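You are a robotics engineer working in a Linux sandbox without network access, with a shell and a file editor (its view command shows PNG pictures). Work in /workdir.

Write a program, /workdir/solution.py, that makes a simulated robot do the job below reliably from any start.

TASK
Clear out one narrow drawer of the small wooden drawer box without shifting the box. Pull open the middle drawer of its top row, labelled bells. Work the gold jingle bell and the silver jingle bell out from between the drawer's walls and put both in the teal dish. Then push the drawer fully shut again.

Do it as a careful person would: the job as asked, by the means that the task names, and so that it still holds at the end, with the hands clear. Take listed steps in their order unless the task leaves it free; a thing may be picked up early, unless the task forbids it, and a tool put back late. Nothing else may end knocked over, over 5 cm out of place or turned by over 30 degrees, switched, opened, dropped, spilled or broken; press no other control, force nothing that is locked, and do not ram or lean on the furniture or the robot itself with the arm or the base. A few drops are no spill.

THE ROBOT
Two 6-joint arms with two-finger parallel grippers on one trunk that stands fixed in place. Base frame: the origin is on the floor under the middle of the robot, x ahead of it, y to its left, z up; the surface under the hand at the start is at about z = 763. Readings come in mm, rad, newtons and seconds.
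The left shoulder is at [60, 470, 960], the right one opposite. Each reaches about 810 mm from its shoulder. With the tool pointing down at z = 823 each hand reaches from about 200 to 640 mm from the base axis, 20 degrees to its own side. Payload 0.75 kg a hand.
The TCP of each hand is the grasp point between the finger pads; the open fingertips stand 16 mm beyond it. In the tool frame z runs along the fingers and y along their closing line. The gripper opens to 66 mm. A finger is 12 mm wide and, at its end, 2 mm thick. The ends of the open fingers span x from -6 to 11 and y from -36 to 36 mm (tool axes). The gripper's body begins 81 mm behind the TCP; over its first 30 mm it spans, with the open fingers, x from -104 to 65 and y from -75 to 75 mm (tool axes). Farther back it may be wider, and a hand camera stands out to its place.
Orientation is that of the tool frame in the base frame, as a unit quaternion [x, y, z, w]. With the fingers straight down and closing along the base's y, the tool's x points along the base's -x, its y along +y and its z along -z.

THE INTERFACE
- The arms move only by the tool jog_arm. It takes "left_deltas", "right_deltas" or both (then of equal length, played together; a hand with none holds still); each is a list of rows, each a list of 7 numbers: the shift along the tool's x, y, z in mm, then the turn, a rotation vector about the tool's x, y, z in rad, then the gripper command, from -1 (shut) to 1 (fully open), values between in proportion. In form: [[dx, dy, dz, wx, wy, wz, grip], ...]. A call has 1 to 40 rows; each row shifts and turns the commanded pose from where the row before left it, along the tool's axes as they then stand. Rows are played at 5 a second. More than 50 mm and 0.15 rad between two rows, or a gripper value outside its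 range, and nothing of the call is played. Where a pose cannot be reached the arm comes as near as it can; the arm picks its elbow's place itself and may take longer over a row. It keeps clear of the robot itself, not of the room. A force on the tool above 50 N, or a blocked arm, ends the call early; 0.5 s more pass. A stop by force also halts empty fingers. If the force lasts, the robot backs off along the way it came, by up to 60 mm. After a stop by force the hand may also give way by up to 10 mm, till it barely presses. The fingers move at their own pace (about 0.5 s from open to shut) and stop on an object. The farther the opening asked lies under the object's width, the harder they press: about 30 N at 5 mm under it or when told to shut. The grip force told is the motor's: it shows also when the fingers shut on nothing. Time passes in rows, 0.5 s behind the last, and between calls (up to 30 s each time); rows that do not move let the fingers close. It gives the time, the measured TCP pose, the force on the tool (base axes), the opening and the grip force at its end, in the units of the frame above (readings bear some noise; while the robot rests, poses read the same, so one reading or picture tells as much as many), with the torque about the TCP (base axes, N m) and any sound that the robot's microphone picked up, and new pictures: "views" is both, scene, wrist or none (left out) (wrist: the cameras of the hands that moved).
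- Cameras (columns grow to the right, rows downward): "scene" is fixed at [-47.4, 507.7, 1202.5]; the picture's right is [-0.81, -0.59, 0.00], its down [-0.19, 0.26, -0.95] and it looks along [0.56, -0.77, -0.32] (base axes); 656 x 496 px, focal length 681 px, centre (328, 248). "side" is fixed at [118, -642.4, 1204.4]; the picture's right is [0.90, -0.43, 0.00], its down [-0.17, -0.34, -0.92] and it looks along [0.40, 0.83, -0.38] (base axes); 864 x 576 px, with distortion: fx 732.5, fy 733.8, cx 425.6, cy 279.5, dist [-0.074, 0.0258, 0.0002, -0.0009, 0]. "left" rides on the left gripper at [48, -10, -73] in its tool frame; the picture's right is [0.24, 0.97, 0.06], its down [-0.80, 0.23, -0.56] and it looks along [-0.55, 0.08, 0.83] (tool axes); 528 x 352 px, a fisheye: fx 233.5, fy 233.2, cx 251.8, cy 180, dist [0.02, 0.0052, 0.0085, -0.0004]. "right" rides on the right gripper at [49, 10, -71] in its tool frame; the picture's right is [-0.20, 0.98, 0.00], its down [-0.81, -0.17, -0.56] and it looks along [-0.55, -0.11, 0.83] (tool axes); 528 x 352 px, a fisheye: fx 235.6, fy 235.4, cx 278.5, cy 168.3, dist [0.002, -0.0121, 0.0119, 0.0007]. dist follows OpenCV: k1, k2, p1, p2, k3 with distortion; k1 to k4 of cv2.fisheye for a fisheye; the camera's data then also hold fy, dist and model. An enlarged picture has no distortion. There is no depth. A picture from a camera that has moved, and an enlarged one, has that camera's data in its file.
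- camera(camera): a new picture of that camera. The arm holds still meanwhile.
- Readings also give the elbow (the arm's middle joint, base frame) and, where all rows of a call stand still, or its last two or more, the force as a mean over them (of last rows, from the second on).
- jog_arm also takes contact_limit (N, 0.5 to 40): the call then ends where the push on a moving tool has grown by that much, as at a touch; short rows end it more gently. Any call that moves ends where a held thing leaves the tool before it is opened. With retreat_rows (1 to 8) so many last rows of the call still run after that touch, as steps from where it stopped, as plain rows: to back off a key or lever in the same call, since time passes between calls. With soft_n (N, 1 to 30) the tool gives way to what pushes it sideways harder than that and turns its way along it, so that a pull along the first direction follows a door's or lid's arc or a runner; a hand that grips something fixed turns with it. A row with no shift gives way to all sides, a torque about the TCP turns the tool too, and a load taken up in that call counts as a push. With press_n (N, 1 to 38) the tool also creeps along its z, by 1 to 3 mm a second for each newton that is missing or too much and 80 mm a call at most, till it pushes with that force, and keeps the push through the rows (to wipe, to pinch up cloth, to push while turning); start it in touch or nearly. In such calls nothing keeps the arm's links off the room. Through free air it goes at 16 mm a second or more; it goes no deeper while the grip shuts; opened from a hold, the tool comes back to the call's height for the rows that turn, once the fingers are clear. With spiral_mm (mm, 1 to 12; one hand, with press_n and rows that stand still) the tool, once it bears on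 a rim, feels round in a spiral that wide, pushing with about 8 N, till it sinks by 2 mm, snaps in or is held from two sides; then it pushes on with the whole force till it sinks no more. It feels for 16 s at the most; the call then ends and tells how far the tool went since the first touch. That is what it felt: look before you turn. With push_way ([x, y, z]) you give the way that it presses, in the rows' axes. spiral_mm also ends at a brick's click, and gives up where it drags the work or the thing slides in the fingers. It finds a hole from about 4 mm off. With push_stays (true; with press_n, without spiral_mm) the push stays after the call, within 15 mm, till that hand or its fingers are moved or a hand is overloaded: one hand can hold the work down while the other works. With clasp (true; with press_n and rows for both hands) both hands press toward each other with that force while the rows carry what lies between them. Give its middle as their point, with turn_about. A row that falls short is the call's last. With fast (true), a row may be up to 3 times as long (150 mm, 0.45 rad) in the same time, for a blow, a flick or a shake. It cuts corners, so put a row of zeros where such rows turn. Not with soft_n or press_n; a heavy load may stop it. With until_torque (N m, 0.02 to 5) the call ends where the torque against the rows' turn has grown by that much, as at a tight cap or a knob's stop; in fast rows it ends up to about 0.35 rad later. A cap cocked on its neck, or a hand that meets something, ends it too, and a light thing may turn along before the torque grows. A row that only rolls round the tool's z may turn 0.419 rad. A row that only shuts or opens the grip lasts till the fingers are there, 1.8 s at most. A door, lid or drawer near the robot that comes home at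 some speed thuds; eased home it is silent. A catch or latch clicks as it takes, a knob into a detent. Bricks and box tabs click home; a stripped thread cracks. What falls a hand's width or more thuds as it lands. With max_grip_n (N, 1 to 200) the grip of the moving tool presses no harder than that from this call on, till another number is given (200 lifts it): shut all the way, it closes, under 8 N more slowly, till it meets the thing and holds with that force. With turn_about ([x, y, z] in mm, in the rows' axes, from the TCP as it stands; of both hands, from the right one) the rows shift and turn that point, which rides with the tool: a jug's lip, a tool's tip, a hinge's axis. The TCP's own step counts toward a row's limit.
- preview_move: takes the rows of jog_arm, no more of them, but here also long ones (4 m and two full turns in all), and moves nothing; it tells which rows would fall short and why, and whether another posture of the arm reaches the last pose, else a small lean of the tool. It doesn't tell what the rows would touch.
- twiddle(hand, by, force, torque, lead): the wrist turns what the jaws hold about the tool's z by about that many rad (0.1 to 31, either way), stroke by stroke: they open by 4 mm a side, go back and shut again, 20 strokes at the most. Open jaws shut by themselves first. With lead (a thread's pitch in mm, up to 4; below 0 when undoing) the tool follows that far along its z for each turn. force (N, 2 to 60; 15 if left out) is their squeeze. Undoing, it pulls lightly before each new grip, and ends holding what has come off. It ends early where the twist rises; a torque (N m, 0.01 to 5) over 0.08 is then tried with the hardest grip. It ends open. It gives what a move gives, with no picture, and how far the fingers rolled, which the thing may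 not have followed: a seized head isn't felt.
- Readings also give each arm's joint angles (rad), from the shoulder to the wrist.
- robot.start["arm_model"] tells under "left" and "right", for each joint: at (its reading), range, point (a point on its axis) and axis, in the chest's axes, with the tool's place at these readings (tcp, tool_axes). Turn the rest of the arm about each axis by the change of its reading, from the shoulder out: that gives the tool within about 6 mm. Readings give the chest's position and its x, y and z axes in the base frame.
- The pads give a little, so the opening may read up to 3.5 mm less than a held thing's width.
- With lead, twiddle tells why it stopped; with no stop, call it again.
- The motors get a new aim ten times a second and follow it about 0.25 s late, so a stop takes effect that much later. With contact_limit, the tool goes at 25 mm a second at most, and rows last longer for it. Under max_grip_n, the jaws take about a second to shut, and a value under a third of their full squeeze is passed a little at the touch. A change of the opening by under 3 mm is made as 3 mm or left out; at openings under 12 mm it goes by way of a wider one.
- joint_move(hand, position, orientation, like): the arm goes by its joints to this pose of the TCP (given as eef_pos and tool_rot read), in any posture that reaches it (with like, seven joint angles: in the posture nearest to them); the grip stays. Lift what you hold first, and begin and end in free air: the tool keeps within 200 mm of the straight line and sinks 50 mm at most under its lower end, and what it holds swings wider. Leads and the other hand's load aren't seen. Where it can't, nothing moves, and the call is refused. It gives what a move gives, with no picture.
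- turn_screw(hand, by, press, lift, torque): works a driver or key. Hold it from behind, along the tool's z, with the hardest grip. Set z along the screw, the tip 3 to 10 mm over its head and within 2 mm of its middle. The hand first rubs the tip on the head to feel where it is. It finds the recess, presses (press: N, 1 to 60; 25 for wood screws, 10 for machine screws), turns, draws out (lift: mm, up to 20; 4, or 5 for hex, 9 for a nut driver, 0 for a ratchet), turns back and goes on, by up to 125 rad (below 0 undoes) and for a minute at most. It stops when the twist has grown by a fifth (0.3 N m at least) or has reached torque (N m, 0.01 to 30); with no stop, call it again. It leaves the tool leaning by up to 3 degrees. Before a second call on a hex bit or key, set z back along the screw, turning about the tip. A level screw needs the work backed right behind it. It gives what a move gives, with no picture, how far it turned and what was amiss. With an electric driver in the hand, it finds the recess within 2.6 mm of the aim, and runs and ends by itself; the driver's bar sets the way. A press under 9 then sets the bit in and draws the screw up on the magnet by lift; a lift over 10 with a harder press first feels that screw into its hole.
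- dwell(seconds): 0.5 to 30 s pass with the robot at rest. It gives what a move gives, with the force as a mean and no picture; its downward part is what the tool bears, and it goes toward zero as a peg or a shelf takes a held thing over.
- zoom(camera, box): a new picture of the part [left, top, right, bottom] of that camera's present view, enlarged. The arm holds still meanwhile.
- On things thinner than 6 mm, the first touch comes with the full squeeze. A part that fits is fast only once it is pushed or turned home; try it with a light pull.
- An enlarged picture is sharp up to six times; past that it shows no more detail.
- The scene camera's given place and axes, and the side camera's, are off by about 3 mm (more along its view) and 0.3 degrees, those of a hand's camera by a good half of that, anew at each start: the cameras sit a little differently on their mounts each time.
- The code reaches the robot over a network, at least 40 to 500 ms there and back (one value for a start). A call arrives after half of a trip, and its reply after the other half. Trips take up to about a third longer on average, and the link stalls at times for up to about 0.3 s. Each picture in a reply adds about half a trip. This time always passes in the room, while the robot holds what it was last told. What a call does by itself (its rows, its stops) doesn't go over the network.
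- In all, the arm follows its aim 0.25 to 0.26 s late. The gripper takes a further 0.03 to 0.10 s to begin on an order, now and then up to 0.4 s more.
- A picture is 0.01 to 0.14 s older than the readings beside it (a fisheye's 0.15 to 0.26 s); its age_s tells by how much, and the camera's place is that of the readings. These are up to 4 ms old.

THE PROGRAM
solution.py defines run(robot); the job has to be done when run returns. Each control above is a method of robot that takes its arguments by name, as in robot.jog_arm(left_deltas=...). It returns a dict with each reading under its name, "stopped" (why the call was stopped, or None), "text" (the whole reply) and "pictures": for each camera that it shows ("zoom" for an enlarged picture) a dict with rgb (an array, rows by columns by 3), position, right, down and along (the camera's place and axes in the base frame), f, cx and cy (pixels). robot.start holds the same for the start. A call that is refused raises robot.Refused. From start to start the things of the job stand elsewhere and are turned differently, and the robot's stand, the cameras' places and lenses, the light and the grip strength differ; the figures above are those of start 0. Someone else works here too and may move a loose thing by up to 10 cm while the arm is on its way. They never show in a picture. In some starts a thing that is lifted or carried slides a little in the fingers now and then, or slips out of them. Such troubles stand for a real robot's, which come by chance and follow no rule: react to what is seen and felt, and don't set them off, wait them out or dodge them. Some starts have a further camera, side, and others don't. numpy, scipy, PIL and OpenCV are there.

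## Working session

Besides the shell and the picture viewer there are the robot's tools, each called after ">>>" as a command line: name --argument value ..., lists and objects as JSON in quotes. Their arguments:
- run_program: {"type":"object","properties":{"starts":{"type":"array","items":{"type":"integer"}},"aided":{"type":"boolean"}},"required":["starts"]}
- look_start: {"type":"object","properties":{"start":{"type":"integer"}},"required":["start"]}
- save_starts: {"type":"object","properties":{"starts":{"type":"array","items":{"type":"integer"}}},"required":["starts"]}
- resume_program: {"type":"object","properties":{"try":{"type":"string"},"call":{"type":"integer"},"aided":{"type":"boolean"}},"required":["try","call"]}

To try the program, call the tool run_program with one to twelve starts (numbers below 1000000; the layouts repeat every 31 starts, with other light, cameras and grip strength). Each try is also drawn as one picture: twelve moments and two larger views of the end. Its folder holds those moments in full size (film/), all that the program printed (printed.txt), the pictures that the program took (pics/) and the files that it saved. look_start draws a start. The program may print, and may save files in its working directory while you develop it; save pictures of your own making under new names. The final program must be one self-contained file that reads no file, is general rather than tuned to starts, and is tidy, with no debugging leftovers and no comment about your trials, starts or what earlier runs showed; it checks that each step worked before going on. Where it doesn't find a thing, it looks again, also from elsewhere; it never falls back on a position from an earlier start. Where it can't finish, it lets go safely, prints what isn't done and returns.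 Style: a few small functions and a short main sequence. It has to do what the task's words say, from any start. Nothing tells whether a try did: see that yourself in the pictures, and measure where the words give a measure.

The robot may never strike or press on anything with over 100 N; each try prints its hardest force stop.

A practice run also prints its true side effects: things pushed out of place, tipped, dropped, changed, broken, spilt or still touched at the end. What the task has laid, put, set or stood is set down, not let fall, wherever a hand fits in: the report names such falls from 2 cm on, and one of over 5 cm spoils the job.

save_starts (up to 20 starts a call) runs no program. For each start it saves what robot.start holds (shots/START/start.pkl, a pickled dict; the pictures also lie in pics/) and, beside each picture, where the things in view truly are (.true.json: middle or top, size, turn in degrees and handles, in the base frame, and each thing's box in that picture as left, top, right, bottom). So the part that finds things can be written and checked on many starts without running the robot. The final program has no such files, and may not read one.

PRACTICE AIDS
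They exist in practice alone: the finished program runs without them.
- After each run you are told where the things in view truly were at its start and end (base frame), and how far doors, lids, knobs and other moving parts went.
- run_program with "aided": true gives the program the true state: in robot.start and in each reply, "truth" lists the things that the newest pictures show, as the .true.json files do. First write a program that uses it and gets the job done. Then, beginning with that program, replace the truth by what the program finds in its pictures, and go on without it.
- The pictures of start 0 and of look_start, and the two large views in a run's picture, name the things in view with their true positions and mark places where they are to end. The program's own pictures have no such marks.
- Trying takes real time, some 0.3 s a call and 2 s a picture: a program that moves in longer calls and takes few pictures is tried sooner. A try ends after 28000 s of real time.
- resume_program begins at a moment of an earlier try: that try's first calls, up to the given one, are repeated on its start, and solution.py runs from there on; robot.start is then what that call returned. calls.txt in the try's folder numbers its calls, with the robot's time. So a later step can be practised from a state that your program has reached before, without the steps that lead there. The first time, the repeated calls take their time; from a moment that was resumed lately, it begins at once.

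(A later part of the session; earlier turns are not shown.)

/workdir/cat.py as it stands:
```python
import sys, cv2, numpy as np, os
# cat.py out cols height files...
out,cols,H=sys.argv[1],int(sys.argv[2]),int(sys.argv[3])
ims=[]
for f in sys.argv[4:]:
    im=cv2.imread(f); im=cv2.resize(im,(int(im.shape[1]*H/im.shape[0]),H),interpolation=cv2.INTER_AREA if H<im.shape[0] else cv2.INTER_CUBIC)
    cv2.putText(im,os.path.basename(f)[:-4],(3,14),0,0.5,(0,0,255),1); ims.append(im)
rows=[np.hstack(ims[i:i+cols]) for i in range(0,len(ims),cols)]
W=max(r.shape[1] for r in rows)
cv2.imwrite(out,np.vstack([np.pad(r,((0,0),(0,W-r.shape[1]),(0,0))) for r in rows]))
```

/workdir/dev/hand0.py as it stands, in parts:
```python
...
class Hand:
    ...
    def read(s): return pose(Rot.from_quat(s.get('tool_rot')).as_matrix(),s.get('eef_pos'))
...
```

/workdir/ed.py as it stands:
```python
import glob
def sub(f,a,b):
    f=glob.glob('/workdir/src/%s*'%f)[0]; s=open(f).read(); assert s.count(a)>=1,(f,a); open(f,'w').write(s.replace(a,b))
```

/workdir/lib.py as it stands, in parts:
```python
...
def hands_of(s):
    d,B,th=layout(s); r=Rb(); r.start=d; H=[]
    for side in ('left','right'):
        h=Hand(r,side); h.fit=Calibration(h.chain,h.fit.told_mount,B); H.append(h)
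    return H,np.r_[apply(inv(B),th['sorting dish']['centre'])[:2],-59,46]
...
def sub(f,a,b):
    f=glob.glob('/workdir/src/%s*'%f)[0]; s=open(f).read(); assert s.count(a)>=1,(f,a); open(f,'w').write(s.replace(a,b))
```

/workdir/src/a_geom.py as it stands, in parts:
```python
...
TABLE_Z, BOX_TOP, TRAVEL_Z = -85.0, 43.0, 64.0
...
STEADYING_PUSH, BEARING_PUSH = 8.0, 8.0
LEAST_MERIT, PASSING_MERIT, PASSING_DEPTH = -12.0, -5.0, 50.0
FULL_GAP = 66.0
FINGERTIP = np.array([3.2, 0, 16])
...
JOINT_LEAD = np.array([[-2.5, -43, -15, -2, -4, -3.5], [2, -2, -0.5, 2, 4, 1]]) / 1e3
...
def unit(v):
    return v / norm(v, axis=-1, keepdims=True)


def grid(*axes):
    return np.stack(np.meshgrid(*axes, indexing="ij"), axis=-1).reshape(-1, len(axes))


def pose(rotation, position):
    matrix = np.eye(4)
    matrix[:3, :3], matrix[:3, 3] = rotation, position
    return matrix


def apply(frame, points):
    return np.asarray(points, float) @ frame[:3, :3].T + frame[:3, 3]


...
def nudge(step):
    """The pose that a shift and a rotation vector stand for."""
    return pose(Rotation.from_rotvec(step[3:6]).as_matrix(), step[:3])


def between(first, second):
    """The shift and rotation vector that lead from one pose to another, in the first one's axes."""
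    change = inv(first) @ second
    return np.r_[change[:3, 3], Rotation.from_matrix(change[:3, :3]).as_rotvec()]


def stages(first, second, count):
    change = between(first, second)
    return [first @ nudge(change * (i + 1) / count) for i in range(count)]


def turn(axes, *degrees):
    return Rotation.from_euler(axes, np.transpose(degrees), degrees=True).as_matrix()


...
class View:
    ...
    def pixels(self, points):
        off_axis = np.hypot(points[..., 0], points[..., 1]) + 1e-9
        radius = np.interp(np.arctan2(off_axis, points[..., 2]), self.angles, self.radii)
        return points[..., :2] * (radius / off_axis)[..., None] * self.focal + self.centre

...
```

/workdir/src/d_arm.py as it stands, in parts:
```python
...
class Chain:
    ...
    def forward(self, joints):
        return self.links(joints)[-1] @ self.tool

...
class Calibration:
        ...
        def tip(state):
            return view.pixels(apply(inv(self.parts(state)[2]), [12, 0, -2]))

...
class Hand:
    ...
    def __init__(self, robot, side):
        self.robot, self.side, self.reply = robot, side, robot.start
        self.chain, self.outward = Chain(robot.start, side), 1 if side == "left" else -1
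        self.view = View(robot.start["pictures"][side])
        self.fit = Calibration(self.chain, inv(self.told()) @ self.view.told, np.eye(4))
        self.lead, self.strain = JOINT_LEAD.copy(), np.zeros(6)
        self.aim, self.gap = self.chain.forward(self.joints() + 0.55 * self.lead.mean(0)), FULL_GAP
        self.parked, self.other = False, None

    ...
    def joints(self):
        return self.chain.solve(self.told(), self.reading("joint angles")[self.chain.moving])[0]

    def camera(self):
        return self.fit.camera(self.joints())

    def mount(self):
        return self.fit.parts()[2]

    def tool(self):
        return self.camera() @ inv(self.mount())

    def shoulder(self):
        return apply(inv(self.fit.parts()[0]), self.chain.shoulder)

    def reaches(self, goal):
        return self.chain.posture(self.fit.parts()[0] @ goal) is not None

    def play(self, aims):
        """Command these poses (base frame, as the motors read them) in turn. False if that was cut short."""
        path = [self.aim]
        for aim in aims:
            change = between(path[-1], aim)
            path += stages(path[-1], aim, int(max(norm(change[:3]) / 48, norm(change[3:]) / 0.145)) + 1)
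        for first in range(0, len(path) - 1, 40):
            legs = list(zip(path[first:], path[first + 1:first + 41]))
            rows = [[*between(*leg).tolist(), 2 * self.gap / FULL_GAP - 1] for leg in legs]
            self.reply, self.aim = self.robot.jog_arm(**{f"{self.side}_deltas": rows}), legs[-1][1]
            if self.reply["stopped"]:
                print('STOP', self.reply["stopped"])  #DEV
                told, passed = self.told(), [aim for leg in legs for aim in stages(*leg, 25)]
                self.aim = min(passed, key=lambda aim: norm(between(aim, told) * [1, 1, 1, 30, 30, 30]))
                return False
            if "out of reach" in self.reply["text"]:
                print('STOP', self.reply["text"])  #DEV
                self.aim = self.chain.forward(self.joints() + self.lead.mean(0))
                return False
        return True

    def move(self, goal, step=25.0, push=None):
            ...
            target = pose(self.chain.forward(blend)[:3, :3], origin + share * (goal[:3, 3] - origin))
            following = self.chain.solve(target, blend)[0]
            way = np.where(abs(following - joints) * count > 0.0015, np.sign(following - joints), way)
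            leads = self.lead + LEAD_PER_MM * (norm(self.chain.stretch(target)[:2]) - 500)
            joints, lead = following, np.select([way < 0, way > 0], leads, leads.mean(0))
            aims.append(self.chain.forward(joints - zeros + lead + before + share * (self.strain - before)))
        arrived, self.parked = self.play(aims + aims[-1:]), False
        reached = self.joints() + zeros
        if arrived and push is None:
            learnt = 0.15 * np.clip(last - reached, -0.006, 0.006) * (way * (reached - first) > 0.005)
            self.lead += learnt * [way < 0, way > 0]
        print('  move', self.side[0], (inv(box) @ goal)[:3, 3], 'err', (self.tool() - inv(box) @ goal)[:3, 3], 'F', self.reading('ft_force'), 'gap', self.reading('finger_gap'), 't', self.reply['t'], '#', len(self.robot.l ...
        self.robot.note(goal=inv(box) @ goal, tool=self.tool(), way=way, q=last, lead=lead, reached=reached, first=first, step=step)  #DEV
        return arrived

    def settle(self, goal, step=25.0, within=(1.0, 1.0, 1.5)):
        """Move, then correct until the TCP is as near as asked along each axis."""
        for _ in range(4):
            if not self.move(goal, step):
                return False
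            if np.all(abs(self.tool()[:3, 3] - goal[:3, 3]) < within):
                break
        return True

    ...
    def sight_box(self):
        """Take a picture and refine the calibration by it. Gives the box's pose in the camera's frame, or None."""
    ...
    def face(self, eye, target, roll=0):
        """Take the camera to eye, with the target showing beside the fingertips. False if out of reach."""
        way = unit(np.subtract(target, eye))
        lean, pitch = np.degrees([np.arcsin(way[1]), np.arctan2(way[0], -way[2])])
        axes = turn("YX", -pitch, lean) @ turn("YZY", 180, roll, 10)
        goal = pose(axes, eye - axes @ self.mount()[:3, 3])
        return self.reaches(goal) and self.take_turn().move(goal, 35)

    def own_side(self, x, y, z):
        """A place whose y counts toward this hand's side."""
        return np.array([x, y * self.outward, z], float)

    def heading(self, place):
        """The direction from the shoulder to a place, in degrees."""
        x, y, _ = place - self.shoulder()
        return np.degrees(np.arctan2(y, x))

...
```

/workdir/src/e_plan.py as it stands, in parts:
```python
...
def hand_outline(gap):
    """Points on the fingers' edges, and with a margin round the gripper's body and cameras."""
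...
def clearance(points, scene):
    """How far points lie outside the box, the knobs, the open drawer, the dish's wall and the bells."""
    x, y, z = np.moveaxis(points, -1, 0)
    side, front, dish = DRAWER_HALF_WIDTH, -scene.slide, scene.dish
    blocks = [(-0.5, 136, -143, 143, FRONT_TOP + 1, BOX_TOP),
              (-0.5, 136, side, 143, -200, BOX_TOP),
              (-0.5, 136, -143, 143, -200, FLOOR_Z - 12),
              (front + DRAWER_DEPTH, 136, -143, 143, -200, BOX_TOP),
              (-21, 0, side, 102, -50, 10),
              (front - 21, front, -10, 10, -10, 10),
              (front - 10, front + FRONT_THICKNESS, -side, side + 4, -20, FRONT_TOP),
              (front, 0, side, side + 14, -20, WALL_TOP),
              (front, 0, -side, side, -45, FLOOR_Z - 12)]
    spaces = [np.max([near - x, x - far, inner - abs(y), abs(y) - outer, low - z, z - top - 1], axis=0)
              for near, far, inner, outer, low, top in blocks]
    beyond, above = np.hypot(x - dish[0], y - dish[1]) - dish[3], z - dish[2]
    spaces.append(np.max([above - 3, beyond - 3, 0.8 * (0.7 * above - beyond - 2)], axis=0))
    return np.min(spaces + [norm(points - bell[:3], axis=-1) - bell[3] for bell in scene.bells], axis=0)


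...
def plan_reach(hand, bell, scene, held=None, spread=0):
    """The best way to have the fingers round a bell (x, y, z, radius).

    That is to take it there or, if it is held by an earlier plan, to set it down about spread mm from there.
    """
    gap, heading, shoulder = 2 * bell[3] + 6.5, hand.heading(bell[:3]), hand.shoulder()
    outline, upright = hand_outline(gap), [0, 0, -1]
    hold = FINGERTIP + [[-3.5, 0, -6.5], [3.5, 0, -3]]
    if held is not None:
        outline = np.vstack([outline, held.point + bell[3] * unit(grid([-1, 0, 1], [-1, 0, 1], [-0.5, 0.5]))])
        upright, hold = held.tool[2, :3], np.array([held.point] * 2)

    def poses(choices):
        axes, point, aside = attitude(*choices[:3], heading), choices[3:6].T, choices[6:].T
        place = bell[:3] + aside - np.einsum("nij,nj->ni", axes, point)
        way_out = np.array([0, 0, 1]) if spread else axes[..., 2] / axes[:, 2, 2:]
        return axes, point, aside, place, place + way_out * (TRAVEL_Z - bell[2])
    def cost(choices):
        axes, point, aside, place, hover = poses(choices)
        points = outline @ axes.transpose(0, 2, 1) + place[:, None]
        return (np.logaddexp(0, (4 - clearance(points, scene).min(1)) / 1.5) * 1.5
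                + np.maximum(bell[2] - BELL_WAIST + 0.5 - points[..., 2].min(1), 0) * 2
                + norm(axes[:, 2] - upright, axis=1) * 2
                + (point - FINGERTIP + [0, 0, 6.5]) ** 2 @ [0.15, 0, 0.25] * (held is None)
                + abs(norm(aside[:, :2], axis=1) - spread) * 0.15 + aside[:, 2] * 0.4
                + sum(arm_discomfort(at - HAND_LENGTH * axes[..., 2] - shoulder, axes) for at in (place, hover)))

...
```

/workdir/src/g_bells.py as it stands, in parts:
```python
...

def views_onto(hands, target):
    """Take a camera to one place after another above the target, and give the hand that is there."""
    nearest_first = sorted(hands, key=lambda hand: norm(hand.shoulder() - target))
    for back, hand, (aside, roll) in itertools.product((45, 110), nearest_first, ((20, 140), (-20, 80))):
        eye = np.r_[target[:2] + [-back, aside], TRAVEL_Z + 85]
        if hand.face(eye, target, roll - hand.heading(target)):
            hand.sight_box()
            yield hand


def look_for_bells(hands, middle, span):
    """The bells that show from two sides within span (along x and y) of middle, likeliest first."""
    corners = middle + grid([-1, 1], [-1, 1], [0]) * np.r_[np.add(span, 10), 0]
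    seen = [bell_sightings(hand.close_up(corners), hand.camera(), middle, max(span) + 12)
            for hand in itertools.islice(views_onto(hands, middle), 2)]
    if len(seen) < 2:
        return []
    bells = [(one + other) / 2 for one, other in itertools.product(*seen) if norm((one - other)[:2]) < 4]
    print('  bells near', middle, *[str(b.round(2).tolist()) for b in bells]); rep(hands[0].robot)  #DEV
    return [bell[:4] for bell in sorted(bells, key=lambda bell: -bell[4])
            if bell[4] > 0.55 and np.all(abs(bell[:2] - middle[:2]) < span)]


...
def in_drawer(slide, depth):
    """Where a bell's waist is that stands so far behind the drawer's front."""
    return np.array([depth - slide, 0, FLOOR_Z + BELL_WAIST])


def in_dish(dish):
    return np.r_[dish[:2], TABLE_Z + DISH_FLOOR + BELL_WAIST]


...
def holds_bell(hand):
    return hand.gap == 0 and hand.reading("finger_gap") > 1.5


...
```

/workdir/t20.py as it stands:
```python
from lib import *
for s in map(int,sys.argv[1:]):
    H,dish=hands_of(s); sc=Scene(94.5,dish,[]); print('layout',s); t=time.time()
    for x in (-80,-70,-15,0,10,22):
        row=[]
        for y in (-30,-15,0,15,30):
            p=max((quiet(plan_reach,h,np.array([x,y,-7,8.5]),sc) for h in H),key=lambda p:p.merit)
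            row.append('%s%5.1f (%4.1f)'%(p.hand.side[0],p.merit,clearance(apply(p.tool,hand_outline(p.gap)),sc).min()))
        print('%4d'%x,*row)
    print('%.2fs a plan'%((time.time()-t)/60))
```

>>> run_program --starts '[9]' --aided true

```text
start 9: the program ran to its end; ended at 467 s after 217 calls; force stops 0; side effects: none; picture: runs/016_start9/film.png
truly, at the start (base frame, mm): bells drawer middle [511.0, 38.0, 835.0], slid to 0.0 (shut 0.0, open 95.0); sorting dish middle [364.0, -84.0, 764.0], turned -78.0 degrees; small drawer box middle [521.0, 38.0, 814.0], turned -87.0 degrees; buttons drawer middle [506.0, 131.0, 835.0], slid to 0.0 (shut 0.0, open 95.0); twine drawer middle [517.0, -56.0, 835.0], slid to 0.0 (shut 0.0, open 95.0); foam drawer middle [506.0, 131.0, 774.0], slid to 0.0 (shut 0.0, open 95.0); enamel dot backing film middle [454.0, 250.0, 751.0], turned -78.0 degrees; blue pulpboard tag middle [405.0, 330.0, 751.0], turned -56.0 degrees; gems drawer middle [511.0, 38.0, 774.0], slid to 0.0 (shut 0.0, open 95.0); spare drawer middle [517.0, -56.0, 774.0], slid to 0.0 (shut 0.0, open 95.0); press crank middle [684.0, 257.0, 883.0], turned to 0.0 degrees (shut 0.0, open 1080.0); cream pulpboard tag middle [499.0, 394.0, 751.0], turned -136.0 degrees
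truly, at the end (base frame, mm): bells drawer middle [418.0, 32.0, 835.0], slid to 92.6 (shut 0.0, open 95.0); jingle bell middle [377.0, 6.0, 829.0], turned 144.0 degrees; sorting dish middle [364.0, -84.0, 764.0], turned -78.0 degrees; jingle bell middle [363.0, -72.0, 764.0], turned -159.0 degrees; small drawer box middle [520.0, 38.0, 814.0], turned -87.0 degrees; twine spool middle [492.0, -40.0, 836.0], turned -87.0 degrees; button middle [503.0, 113.0, 823.0], turned -67.0 degrees; buttons drawer middle [505.0, 130.0, 835.0], slid to 0.0 (shut 0.0, open 95.0); twine drawer middle [516.0, -56.0, 835.0], slid to 0.0 (shut 0.0, open 95.0); gems drawer middle [511.0, 37.0, 774.0], slid to 0.0 (shut 0.0, open 95.0); foam drawer middle [505.0, 130.0, 774.0], slid to 0.0 (shut 0.0, open 95.0); spare drawer middle [516.0, -56.0, 774.0], slid to 0.0 (shut 0.0, open 95.0); enamel dot backing film middle [454.0, 250.0, 751.0], turned -78.0 degrees; large enamel dot middle [426.0, 273.0, 753.0], turned -78.0 degrees; large enamel dot middle [437.0, 275.0, 753.0], turned -78.0 degrees; large enamel dot middle [448.0, 277.0, 753.0], turned -78.0 degrees
truly, parts that move: bells drawer slides from 0 (shut) to 95 (open) mm: 0 at the start, 0 to 95 on the way, 92.6 at the end; buttons drawer slides from 0 (shut) to 95 (open) mm: 0 at the start, 0 to 0 on the way, 0 at the end; twine drawer slides from 0 (shut) to 95 (open) mm: 0 at the start, 0 to 0 on the way, 0 at the end; foam drawer slides from 0 (shut) to 95 (open) mm: 0 at the start, 0 to 0 on the way, 0 at the end; gems drawer slides from 0 (shut) to 95 (open) mm: 0 at the start, 0 to 0 on the way, 0 at the end; spare drawer slides from 0 (shut) to 95 (open) mm: 0 at the start, 0 to 0 on the way, 0 at the end; press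 crank turns from 0 (shut) to 1080 (open) degrees: 0 at the start, 0 to 0 on the way, 0 at the end; pull tab slides from 0 (shut) to 12 (open) mm: 0 at the start, 0 to 0 on the way, 0 at the end
```

```bash
cd /workdir && grep -E '##|rror|Unf|line|STOP|grip 0' runs/016_start9/out.txt | cut -c1-170 | tail -44
```

```text
  grip 0 14.8 33.6
  grip 0 16.2 32.8
  grip 0 16.0 32.5
## TEST 1 0 0 24 room 5.945
  grip 0 16.5 33.5
## held True 16.5 [(array([ 3. , -0.6, -3.8]), 0)]
  grip 0 16.5 32.9
## TEST -1.5 0 0 22 room 8.5
  grip 0 15.7 32.4
## held True 15.7 [(array([ 1.9, -0.2, -2.5]), 33)]
## TEST -3.5 0 0 20 room 9.069999999999997
  grip 0 15.1 33.0
## held True 15.4 [(array([ 1.7, -0.2, -0.8]), 34)]
## TEST -8.5 0 0 11 room 12.944999999999997
  grip 0 2.8 33.4
STOP stopped in row 6 (left hand): the held thing left the tool; the commanded pose is now the measured one
## held False 0.0 [(array([ 27.6, -29.9,  95.8]), 115)]
```

```bash
cd /workdir && tail -16 runs/016_start9/out.txt | cut -c1-200; P=runs/016_start9/pics; python3 cat.py v/a.png 4 340 $(ls $P/*.png | tail -4)
```

```text
  grip 0 2.8 33.4
   TRUTH #206 bell [-35.    0.2   0. ] 92.6 jing [-51.9   3.2  -4. ] 1 sort [ -95.9 -112.4  -71. ] 0 jing [ -96.2 -100.3  -71. ] 0 smal [ 67.2   0.1 -21. ] 0
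STOP stopped in row 6 (left hand): the held thing left the tool; the commanded pose is now the measured one
  move l [-45.8   2.9  37.5] err [0.7 1.3 1.4] F [-9.8 12.5 -3.5] gap 0.0 t 451.2 # 207
  move l [-45.8   2.9  97.5] err [ 0.6  1.1 12. ] F [-21.   24.6  -7.9] gap 0.0 t 453.3 # 208
  move l [-45.8   2.9  97.5] err [ 1.1  1.5 14.7] F [ 23.8 -26.8   5.1] gap 0.0 t 454.8 # 209
  move l [-45.8   2.9  97.5] err [ 0.5  1.8 13.8] F [ 23.8 -27.1   6.1] gap 0.0 t 456.1 # 210
  move l [-45.8   2.9  97.5] err [-0.2  2.6  8.4] F [  8.4 -10.5   6.7] gap 0.0 t 457.4 # 211
   TRUTH #211 bell [-35.    0.2   0. ] 92.6 jing [-77.5 -23.3  -6. ] 115 sort [ -95.9 -112.4  -71. ] 0 jing [ -96.2 -100.3  -71. ] 0 smal [ 67.2   0.1 -21. ] 0
## held False 0.0 [(array([ 27.6, -29.9,  95.8]), 115)]
  move l [-87.5   3.7  61.9] err [ 0.4  2.2 13.2] F [ 10.  -18.4  -0.8] gap 0.0 t 463.3 # 212
  sight 45 True chi 2 jump [-0.  0. -0.] box [462.6  47.1 835.1] zeros [ -1.1  -4.5  19.2 -77.7 -34.6   2.8] mount [ 1.1 -0.   0.7]
  move l [-123.1    5.2   62.2] err [-0.1  2.6 12.8] F [  5.6 -17.8  -2.7] gap 0.0 t 466.7 # 215
  sight 70 True chi 1 jump [ 0.  0. -0.] box [462.5  47.  835.1] zeros [ -1.   -4.5  19.3 -77.6 -34.6   2.9] mount [ 1.1 -0.1  0.7]
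  bells near [-29.3   0.   -7. ] [-90.41, -6.62, -7.0, 8.25, 0.4] [-90.41, 50.25, -7.0, 7.5, 0.4] [-84.29, 36.5, -7.0, 8.88, 0.41] [-73.66, -23.62, -7.0, 7.0, 0.48] [-50.66, 49.38, -7.0, 7.38, 0.31]
   TRUTH #217 bell [-35.    0.2   0. ] 92.6 jing [-77.5 -23.3  -6. ] 115 sort [ -95.9 -112.4  -71. ] 0 jing [ -96.2 -100.3  -71. ] 0 smal [ 67.2   0.1 -21. ] 0
```

View /workdir/v/a.png

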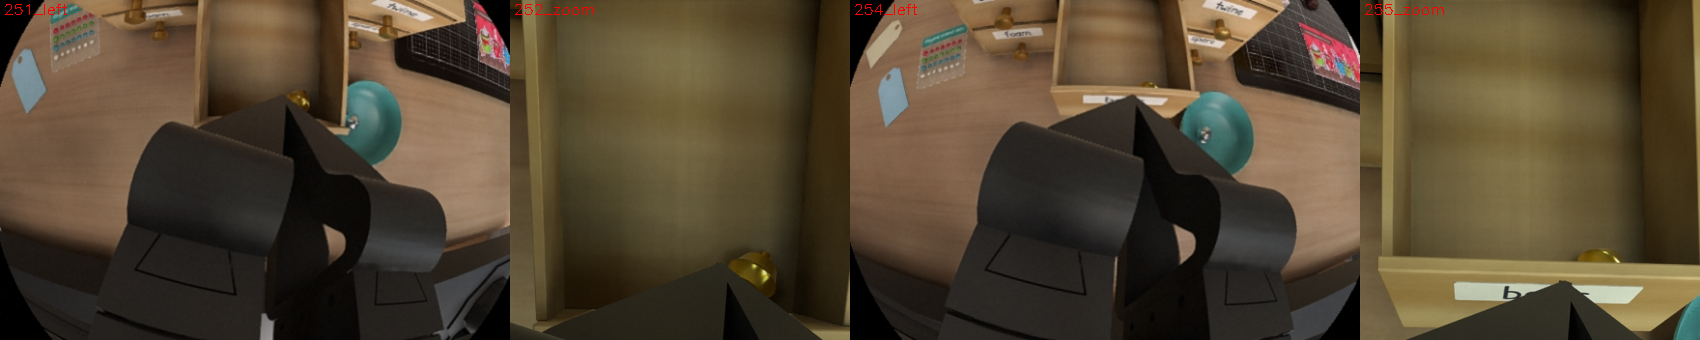

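```bash
cd /workdir
python3 - <<'E'
from ed import sub
sub('d','''            if self.reply["stopped"]:
                print('STOP', self.reply["stopped"])  #DEV
                told, passed = self.told(), [aim for leg in legs for aim in stages(*leg, 25)]
                self.aim = min(passed, key=lambda aim: norm(between(aim, told) * [1, 1, 1, 30, 30, 30]))
                return False
            if "out of reach" in self.reply["text"]:
                print('STOP', self.reply["text"])  #DEV
                self.aim = self.chain.forward(self.joints() + self.lead.mean(0))
                return False
''','''            if self.reply["stopped"] or "out of reach" in self.reply["text"]:
                print('STOP', self.reply["stopped"] or self.reply["text"][:200])  #DEV
                self.aim, self.doubt = self.resting_aim(), 1.0
                return False
''')
sub('d','''        self.aim, self.gap = self.chain.forward(self.joints() + 0.55 * self.lead.mean(0)), FULL_GAP
''','''        self.aim, self.doubt, self.gap = self.resting_aim(), 0.0, FULL_GAP
''')
sub('d','''    def camera(self):
        return self.fit.camera(self.joints())
''','''    def resting_aim(self):
        """A guess at the commanded pose, which the arm at rest hangs below."""
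        return self.chain.forward(self.joints() + 0.55 * JOINT_LEAD.mean(0))

    def camera(self):
        return self.fit.camera(self.joints())
''')
sub('d','''        if arrived and push is None:
            learnt = 0.15 * np.clip(last - reached, -0.006, 0.006) * (way * (reached - first) > 0.005)
            self.lead += learnt * [way < 0, way > 0]
''','''        if arrived and push is None:
            self.learn(first, last, reached, way)
''')
sub('d','''    def settle(self''','''    def learn(self, first, last, reached, way):
        """Mend the joints' leads by a move's miss and, in free air after a stop, the guess at the commanded pose."""
        moved = way * (reached - first) > 0.005
        self.lead += 0.15 * (1 - self.doubt) * np.clip(last - reached, -0.006, 0.006) * moved * [way < 0, way > 0]
        if moved[1] and self.tool()[2, 3] > BOX_TOP + 10:
            self.aim = self.aim @ nudge(self.doubt * between(self.chain.forward(last), self.chain.forward(reached)))
            self.doubt /= 1 + self.doubt

    def settle(self''')
sub('e','''    gap, heading, shoulder = 2 * bell[3] + 6.5, hand.heading(bell[:3]), hand.shoulder()
    outline, upright = hand_outline(gap), [0, 0, -1]
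    hold = FINGERTIP + [[-3.5, 0, -6.5], [3.5, 0, -3]]
''','''    gap, heading, shoulder = 2 * bell[3] + 5.5, hand.heading(bell[:3]), hand.shoulder()
    outline, upright = hand_outline(gap), [0, 0, -1]
    hold = FINGERTIP + [[-3.5, 0, -6.5], [3.5, 0, 2]]
''')
sub('e','''        return (np.logaddexp''','''        across, _, short = (point - FINGERTIP).T
        shallow = short + bell[3] * abs(axes[:, 2, 1])
        return (np.logaddexp''')
sub('e','''(point - FINGERTIP + [0, 0, 6.5]) ** 2 @ [0.15, 0, 0.25] * (held is None)''','''(0.15 * across**2 + 0.06 * (shallow + 6.5) ** 2 + 3 * np.maximum(shallow - 2, 0)) * (held is None)''')
s=open('src/g_bells.py').read()
a=s.index('def views_onto'); b=s.index('def look_for_bells')
s=s[:a]+'''def views_onto(hands, target):
    """Take a camera to one place after another above the target, and give the hand that is there."""
    for offsets in (((-43, -12), (-43, 22), (-58, 38)), ((-90, 60), (-130, 90))):
        for hand in sorted(hands, key=lambda hand: norm(hand.shoulder() - target)):
            hand.gap = 0.0 if holds_bell(hand) else FULL_GAP
            for offset in offsets:
                eye = np.r_[target[:2], 0] + hand.own_side(*offset, TRAVEL_Z + 95)
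                if hand.face(eye, target, -90 * hand.outward):
                    hand.sight_box()
                    yield hand


'''+s[b:]
open('src/g_bells.py','w').write(s)
E
cat > t32.py <<'E'
from lib import *
def goal(self,eye,target,roll):
    way = unit(np.subtract(target, eye))
    lean, pitch = np.degrees([np.arcsin(way[1]), np.arctan2(way[0], -way[2])])
    axes = turn("YX", -pitch, lean) @ turn("YZY", 180, roll, 10)
    return pose(axes, eye - axes @ self.mount()[:3, 3])
out=[]
for s in range(31):
    H,dish=hands_of(s); o=''
    for target in (in_drawer(95,66),in_dish(dish)):
        for h in H:
            for off in ((-43, -12), (-43, 22), (-58, 38),(-90, 60), (-130, 90)):
                g=goal(h,np.r_[target[:2], 0] + h.own_side(*off, TRAVEL_Z + 95),target,-90*h.outward); o+='x' if h.reaches(g) else '.'
                if s==0 and target[2]>-20:
                    px=h.view.pixels(apply(inv(g@h.mount()),grid([-91,33],[-40,40],[-7]))); tip=h.view.pixels(apply(inv(h.mount()),[[8,33,16],[8,-33,16]]))
                    print(h.side,off,'low %.0f'%apply(g,hand_outline(66))[:,2].min(),px.astype(int).tolist(),tip.astype(int).tolist())
            o+=' '
    out.append('%2d %s'%(s,o))
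for i in range(0,31,4): print(' | '.join(out[i:i+4]))
E
python3 t20.py 11 2 > v/o.txt & python3 t32.py; wait; cat v/o.txt
```

```text
left (-43, -12) low 58 [[357, 53], [320, 159], [192, 15], [174, 111]] [[336, 162], [188, 124]]
left (-43, 22) low 52 [[353, 51], [324, 158], [194, 22], [171, 116]] [[336, 162], [188, 124]]
left (-58, 38) low 50 [[349, 49], [324, 154], [199, 29], [175, 116]] [[336, 162], [188, 124]]
left (-90, 60) low 49 [[339, 44], [319, 142], [208, 41], [186, 117]] [[336, 162], [188, 124]]
left (-130, 90) low 52 [[324, 42], [309, 125], [219, 54], [199, 117]] [[336, 162], [188, 124]]
right (-43, -12) low 59 [[216, 143], [186, 36], [366, 104], [353, 8]] [[351, 121], [198, 149]]
right (-43, 22) low 53 [[213, 141], [190, 34], [369, 109], [350, 14]] [[351, 121], [198, 149]]
right (-58, 38) low 50 [[213, 137], [195, 32], [364, 109], [345, 21]] [[351, 121], [198, 149]]
right (-90, 60) low 50 [[219, 126], [205, 28], [353, 109], [335, 32]] [[351, 121], [198, 149]]
right (-130, 90) low 53 [[230, 109], [220, 26], [340, 109], [324, 44]] [[351, 121], [198, 149]]
 0 xxxx. xxxx. .xxx. xxxx.  |  1 xxxxx ...xx xxxx. xxxxx  |  2 xxxx. xxxx. .xx.. xxxx.  |  3 xxxx. xxxx. .xxx. xxxx. 
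 4 xxxx. xxxx. ...xx xxxxx  |  5 xxxx. xxx.. ...xx xxxxx  |  6 xxxx. xxxx. .xxx. xxxx.  |  7 xxxx. xxxx. .xxxx xxxx. 
 8 xxxx. xxxx. ...x. xxxxx  |  9 xxxx. xxxx. xxx.x xxxx.  | 10 xxxx. xxxx. .xxx. xxxx.  | 11 .xxx. xxxx. ...xx xxxx. 
12 xxxx. xxxx. ...x. xxxxx  | 13 xxxx. xxxx. .xx.x xxxx.  | 14 xxxx. xxxx. xxxx. xxxx.  | 15 xxxx. xxxx. xxxx. xxxx. 
16 xxxx. xxxx. .xxx. xxxx.  | 17 xxxxx ..... xxxxx .....  | 18 xxxx. .xxx. xxxx. xxxx.  | 19 xxxx. xxxx. xxxxx xxxx. 
20 xxx.. xxxx. xxx.x xxxx.  | 21 xxxx. .xxx. xxxxx xxxx.  | 22 xxxx. xxxx. xxxx. xxxx.  | 23 xxxx. .xxx. xxxxx xxxx. 
24 xxxx. xxxx. .xxx. xxxx.  | 25 xxxx. xxxx. ...x. xxxxx  | 26 .xxx. xxxx. ...xx xxxxx  | 27 xxxx. xxxx. .xxx. xxxx. 
28 xxxx. xxxx. xxxx. xxxx.  | 29 xxxxx ..xxx .xxxx xxxx.  | 30 xxxx. xxxx. ..xx. xxxxx 
layout 11
 -80 r-10.4 (-6.3) r -8.6 (-3.2) r -6.4 ( 0.2) r -6.0 ( 3.1) r-10.8 (-6.2)
 -70 r-10.4 (-6.1) r -6.9 (-1.2) r -2.9 ( 2.7) r -2.7 ( 5.3) r -8.2 (-1.0)
 -15 l -8.2 (-0.7) r -4.4 ( 1.9) r -2.3 ( 4.7) r -3.1 ( 4.1) r -7.5 (-2.5)
   0 r -9.9 (-5.0) r -5.1 ( 1.1) r -3.4 ( 2.1) r -4.2 ( 2.1) r -7.8 (-2.5)
  10 r-10.7 (-4.0) r -6.5 (-0.5) r -3.8 ( 2.0) r -6.4 (-0.6) r -7.8 (-2.6)
  22 r-13.2 (-6.6) r -9.1 (-3.6) r -7.7 (-2.6) r -7.9 (-2.6) r -9.6 (-3.5)
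0.45s a plan
layout 2
 -80 l-10.4 (-6.3) l -3.1 ( 3.9) l -2.0 ( 4.0) l -5.6 (-0.4) l-10.3 (-6.3)
 -70 l -7.1 (-1.2) l -2.4 ( 4.9) l -0.4 ( 6.3) l -3.5 ( 2.0) l -7.5 (-1.7)
 -15 l -7.2 (-2.6) l -2.8 ( 4.3) l -0.7 ( 6.1) l -3.3 ( 3.3) l -7.5 ( 2.4)
   0 l -7.3 (-2.7) l -4.3 ( 2.1) l -2.9 ( 3.0) l -4.2 ( 2.1) l -7.8 (-2.6)
  10 l -7.8 (-2.6) l -6.5 (-0.6) l -3.8 ( 2.0) r -6.5 (-0.5) l -8.2 (-2.7)
  22 l -9.8 (-3.1) l -7.5 (-2.5) l -7.1 (-2.5) l -7.8 (-2.5) r -9.5 (-3.3)
0.42s a plan
```

```bash
cd /workdir && python3 - <<'E'
from ed import sub
sub('e','''    spaces = [np.max([near - x, x - far, inner - abs(y), abs(y) - outer, low - z, z - top - 1], axis=0)
              for near, far, inner, outer, low, top in blocks]
''','''    spaces = []
    for near, far, inner, outer, low, top in blocks:
        vertical = np.maximum(low - z, z - top - 1)
        spaces.append(np.max([near - x, x - far, inner - abs(y), abs(y) - outer, np.minimum(vertical, 5 * vertical)], 0))
''')
sub('e','''        return (np.logaddexp(0, (4 - clearance(points, scene).min(1)) / 1.5) * 1.5
''','''        room = clearance(points, scene).min(1)
        return (np.logaddexp(0, (4 - room) / 1.5) * 1.5 + np.minimum(room, 0) ** 2 * 0.25
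''')
sub('a','-12.0, -5.0','-18.0, -5.0')
sub('g','((-90, 60), (-130, 90))','((-80, 55), (-95, 85))')
s=open('t20.py').read().replace("'%s%5.1f (%4.1f)'%(p.hand.side[0],p.merit,","'%s%5.1f (%4.1f %4.1f %4.1f)'%(p.hand.side[0],p.merit,p.point[2]-16+8.5*abs(p.tool[2,1]),apply(p.tool,hand_outline(p.gap))[:,2].min()+14,")
open('t20.py','w').write(s)
E
python3 t20.py 11 > v/o.txt & python3 t20.py 2; wait; cat v/o.txt
```

```text
layout 2
 -80 l-10.9 ( 2.0  0.4 -1.1) l -3.0 (-1.8  0.5  4.0) l -2.0 (-4.6  0.5  4.0) l -5.6 (-4.1  0.5 -0.1) l-20.0 (-5.3  0.5 -6.2)
 -70 l -7.1 (-1.1  1.2  0.0) l -2.4 (-1.9  0.5  5.0) l -0.4 (-6.0  0.9  6.3) l -3.5 (-3.3  0.5  2.0) l -8.0 (-2.1  0.5 -0.9)
 -15 l -8.1 ( 1.4  0.5  0.7) l -2.8 (-1.8  0.5  4.5) l -0.7 (-5.7  0.6  6.0) l -3.3 (-2.2  0.6  3.4) l -7.5 ( 2.0  0.5  2.4)
   0 l-11.1 ( 1.8  0.5 -0.9) l -4.2 (-3.0  0.5  2.1) l -2.9 (-4.1  1.1  2.8) l -4.2 (-3.1  0.5  2.1) r -9.8 (-1.1  0.7 -1.7)
  10 l-12.5 ( 2.0  0.5 -1.8) l -6.9 (-1.9  2.1 -0.1) l -3.8 (-4.9  0.5  2.0) r -6.9 (-2.0  1.9 -0.2) r-10.9 ( 1.4  0.5 -1.0)
  22 l-25.3 ( 1.4  1.5 -5.8) l -9.5 (-0.7  0.5 -1.4) l -8.9 (-4.8  0.5 -2.1) l -9.5 (-0.8  0.5 -1.4) r-20.9 ( 2.0 -0.3 -4.4)
0.65s a plan
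layout 11
 -80 r-20.1 (-5.4  0.7 -6.2) r-12.1 (-1.5  5.0 -2.8) r -6.3 (-2.1  1.0  0.4) r -6.3 ( 0.7  0.7  3.0) r-11.2 ( 1.9  0.2 -1.1)
 -70 r-19.8 (-3.6  0.6 -6.0) r -7.3 (-2.0  3.4 -0.9) r -2.9 (-4.4  0.5  3.5) r -2.7 (-1.6  0.5  5.0) r -8.7 (-0.6  0.6 -0.9)
 -15 r -8.2 ( 1.9  0.5  1.2) r -4.4 (-2.8  0.6  2.0) r -2.3 (-3.2  0.5  4.8) r -3.0 (-2.1  0.5  3.8) r -7.6 ( 2.0  0.5  2.4)
   0 r-18.0 (-4.1  2.0 -4.9) r -5.1 (-3.7  0.6  1.1) r -3.4 (-4.9  0.5  2.1) r -4.3 (-3.1  0.5  2.0) r-10.9 ( 1.6  0.5 -0.9)
  10 r-16.3 (-1.2  0.9 -4.4) r -6.9 (-1.7  2.2 -0.0) r -3.8 (-4.8  0.5  2.0) r -6.9 (-3.0  0.6 -0.6) r-10.9 ( 1.6  0.5 -0.9)
  22 r-22.0 ( 0.6  0.4 -5.1) r -9.5 (-0.9  0.5 -1.4) r -8.9 (-4.8  0.5 -2.1) r -9.4 (-0.8  0.5 -1.4) r-21.1 ( 1.9 -0.7 -4.2)
0.69s a plan
```

```bash
cd /workdir && ls && wc -l src/*.py && cat build.sh && cat lg.sh && cat dev/full.py dev/wrap.py
```

```text
build.sh
cat.py
dev
ed.py
lg.sh
lib.py
mont.py
pics
runs
shots
solution.py
src
start0
summ.py
t1.py
t10.py
t11.py
t12.py
t13.py
t14.py
t15.py
t16.py
t17.py
t18.py
t19.py
t2.py
t20.py
t21.py
t22.py
t23.py
t24.py
t25.py
t26.py
t27.py
t28.py
t29.py
t3.py
t30.py
t31.py
t32.py
t4.py
t5.py
t6.py
t7.py
t8.py
t9.py
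v
  143 src/a_geom.py
  117 src/b_box.py
   52 src/c_things.py
  280 src/d_arm.py
   92 src/e_plan.py
  119 src/f_drawer.py
  177 src/g_bells.py
   37 src/h_main.py
 1017 total
#!/bin/bash
cd /workdir; cat src/*.py dev/wrap.py dev/$1.py > solution.py
#!/bin/bash
grep -vE '^  (move|sight|dish|label)' runs/$1/out.txt | sed -E 's/sort \[[^]]*\] [0-9]+ //; s/\[[^]]*, 0\.[23][0-9]?\] ?//g; s/ +/ /g' | awk '{k=$0; sub(/#[0-9]+/,"",k); if(k!=p)print; p=k}' | cut -c1-200
def main(robot):
    job(robot)


import pickle, contextlib, traceback
np.set_printoptions(suppress=True,precision=1,linewidth=250)
class Log:
    def __init__(s, robot):
        s.r=robot; s.log=[('start',{},robot.start)]; s.start=robot.start; s.Refused=robot.Refused
    def __getattr__(s,n):
        def f(**k):
            out=getattr(s.r,n)(**k); s.log.append((n,k,out))
            for key in out:
                if 'sound' in key or 'hear' in key: print('SOUND',key,out[key])
            return out
        return f
    def note(s,**k): s.log[-1][1].update(k)
def truth(r): return {x['name']:x for x in r.get('truth',[])}
def true_box(r):
    t=truth(r); a=t['bells drawer']['axis']
    R=Rotation.from_euler('z',np.arctan2(-a[1],-a[0])).as_matrix()
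    return pose(R,np.array(t['bells drawer']['handles'][0])+R@[15+t['bells drawer']['now'],0,0])
def rep(robot):
    r=robot.log[-1][2]
    if 'truth' not in r: return
    B=inv(true_box(robot.start))
    print('   TRUTH #%d'%(len(robot.log)-1),*[f"{x['name'][:4]} {apply(B,x['centre'])} {x.get('now',x.get('tilt'))}" for x in r['truth'] if 'bell' in x['name'] or 'box' in x['name'] or 'dish' in x['name']])
job=run
def run(robot):
    robot=Log(robot)
    with open('out.txt','w') as f, contextlib.redirect_stdout(f):
        try: main(robot)
        except Exception: traceback.print_exc(file=f)
    pickle.dump(robot.log,open('log.pkl','wb'))
```

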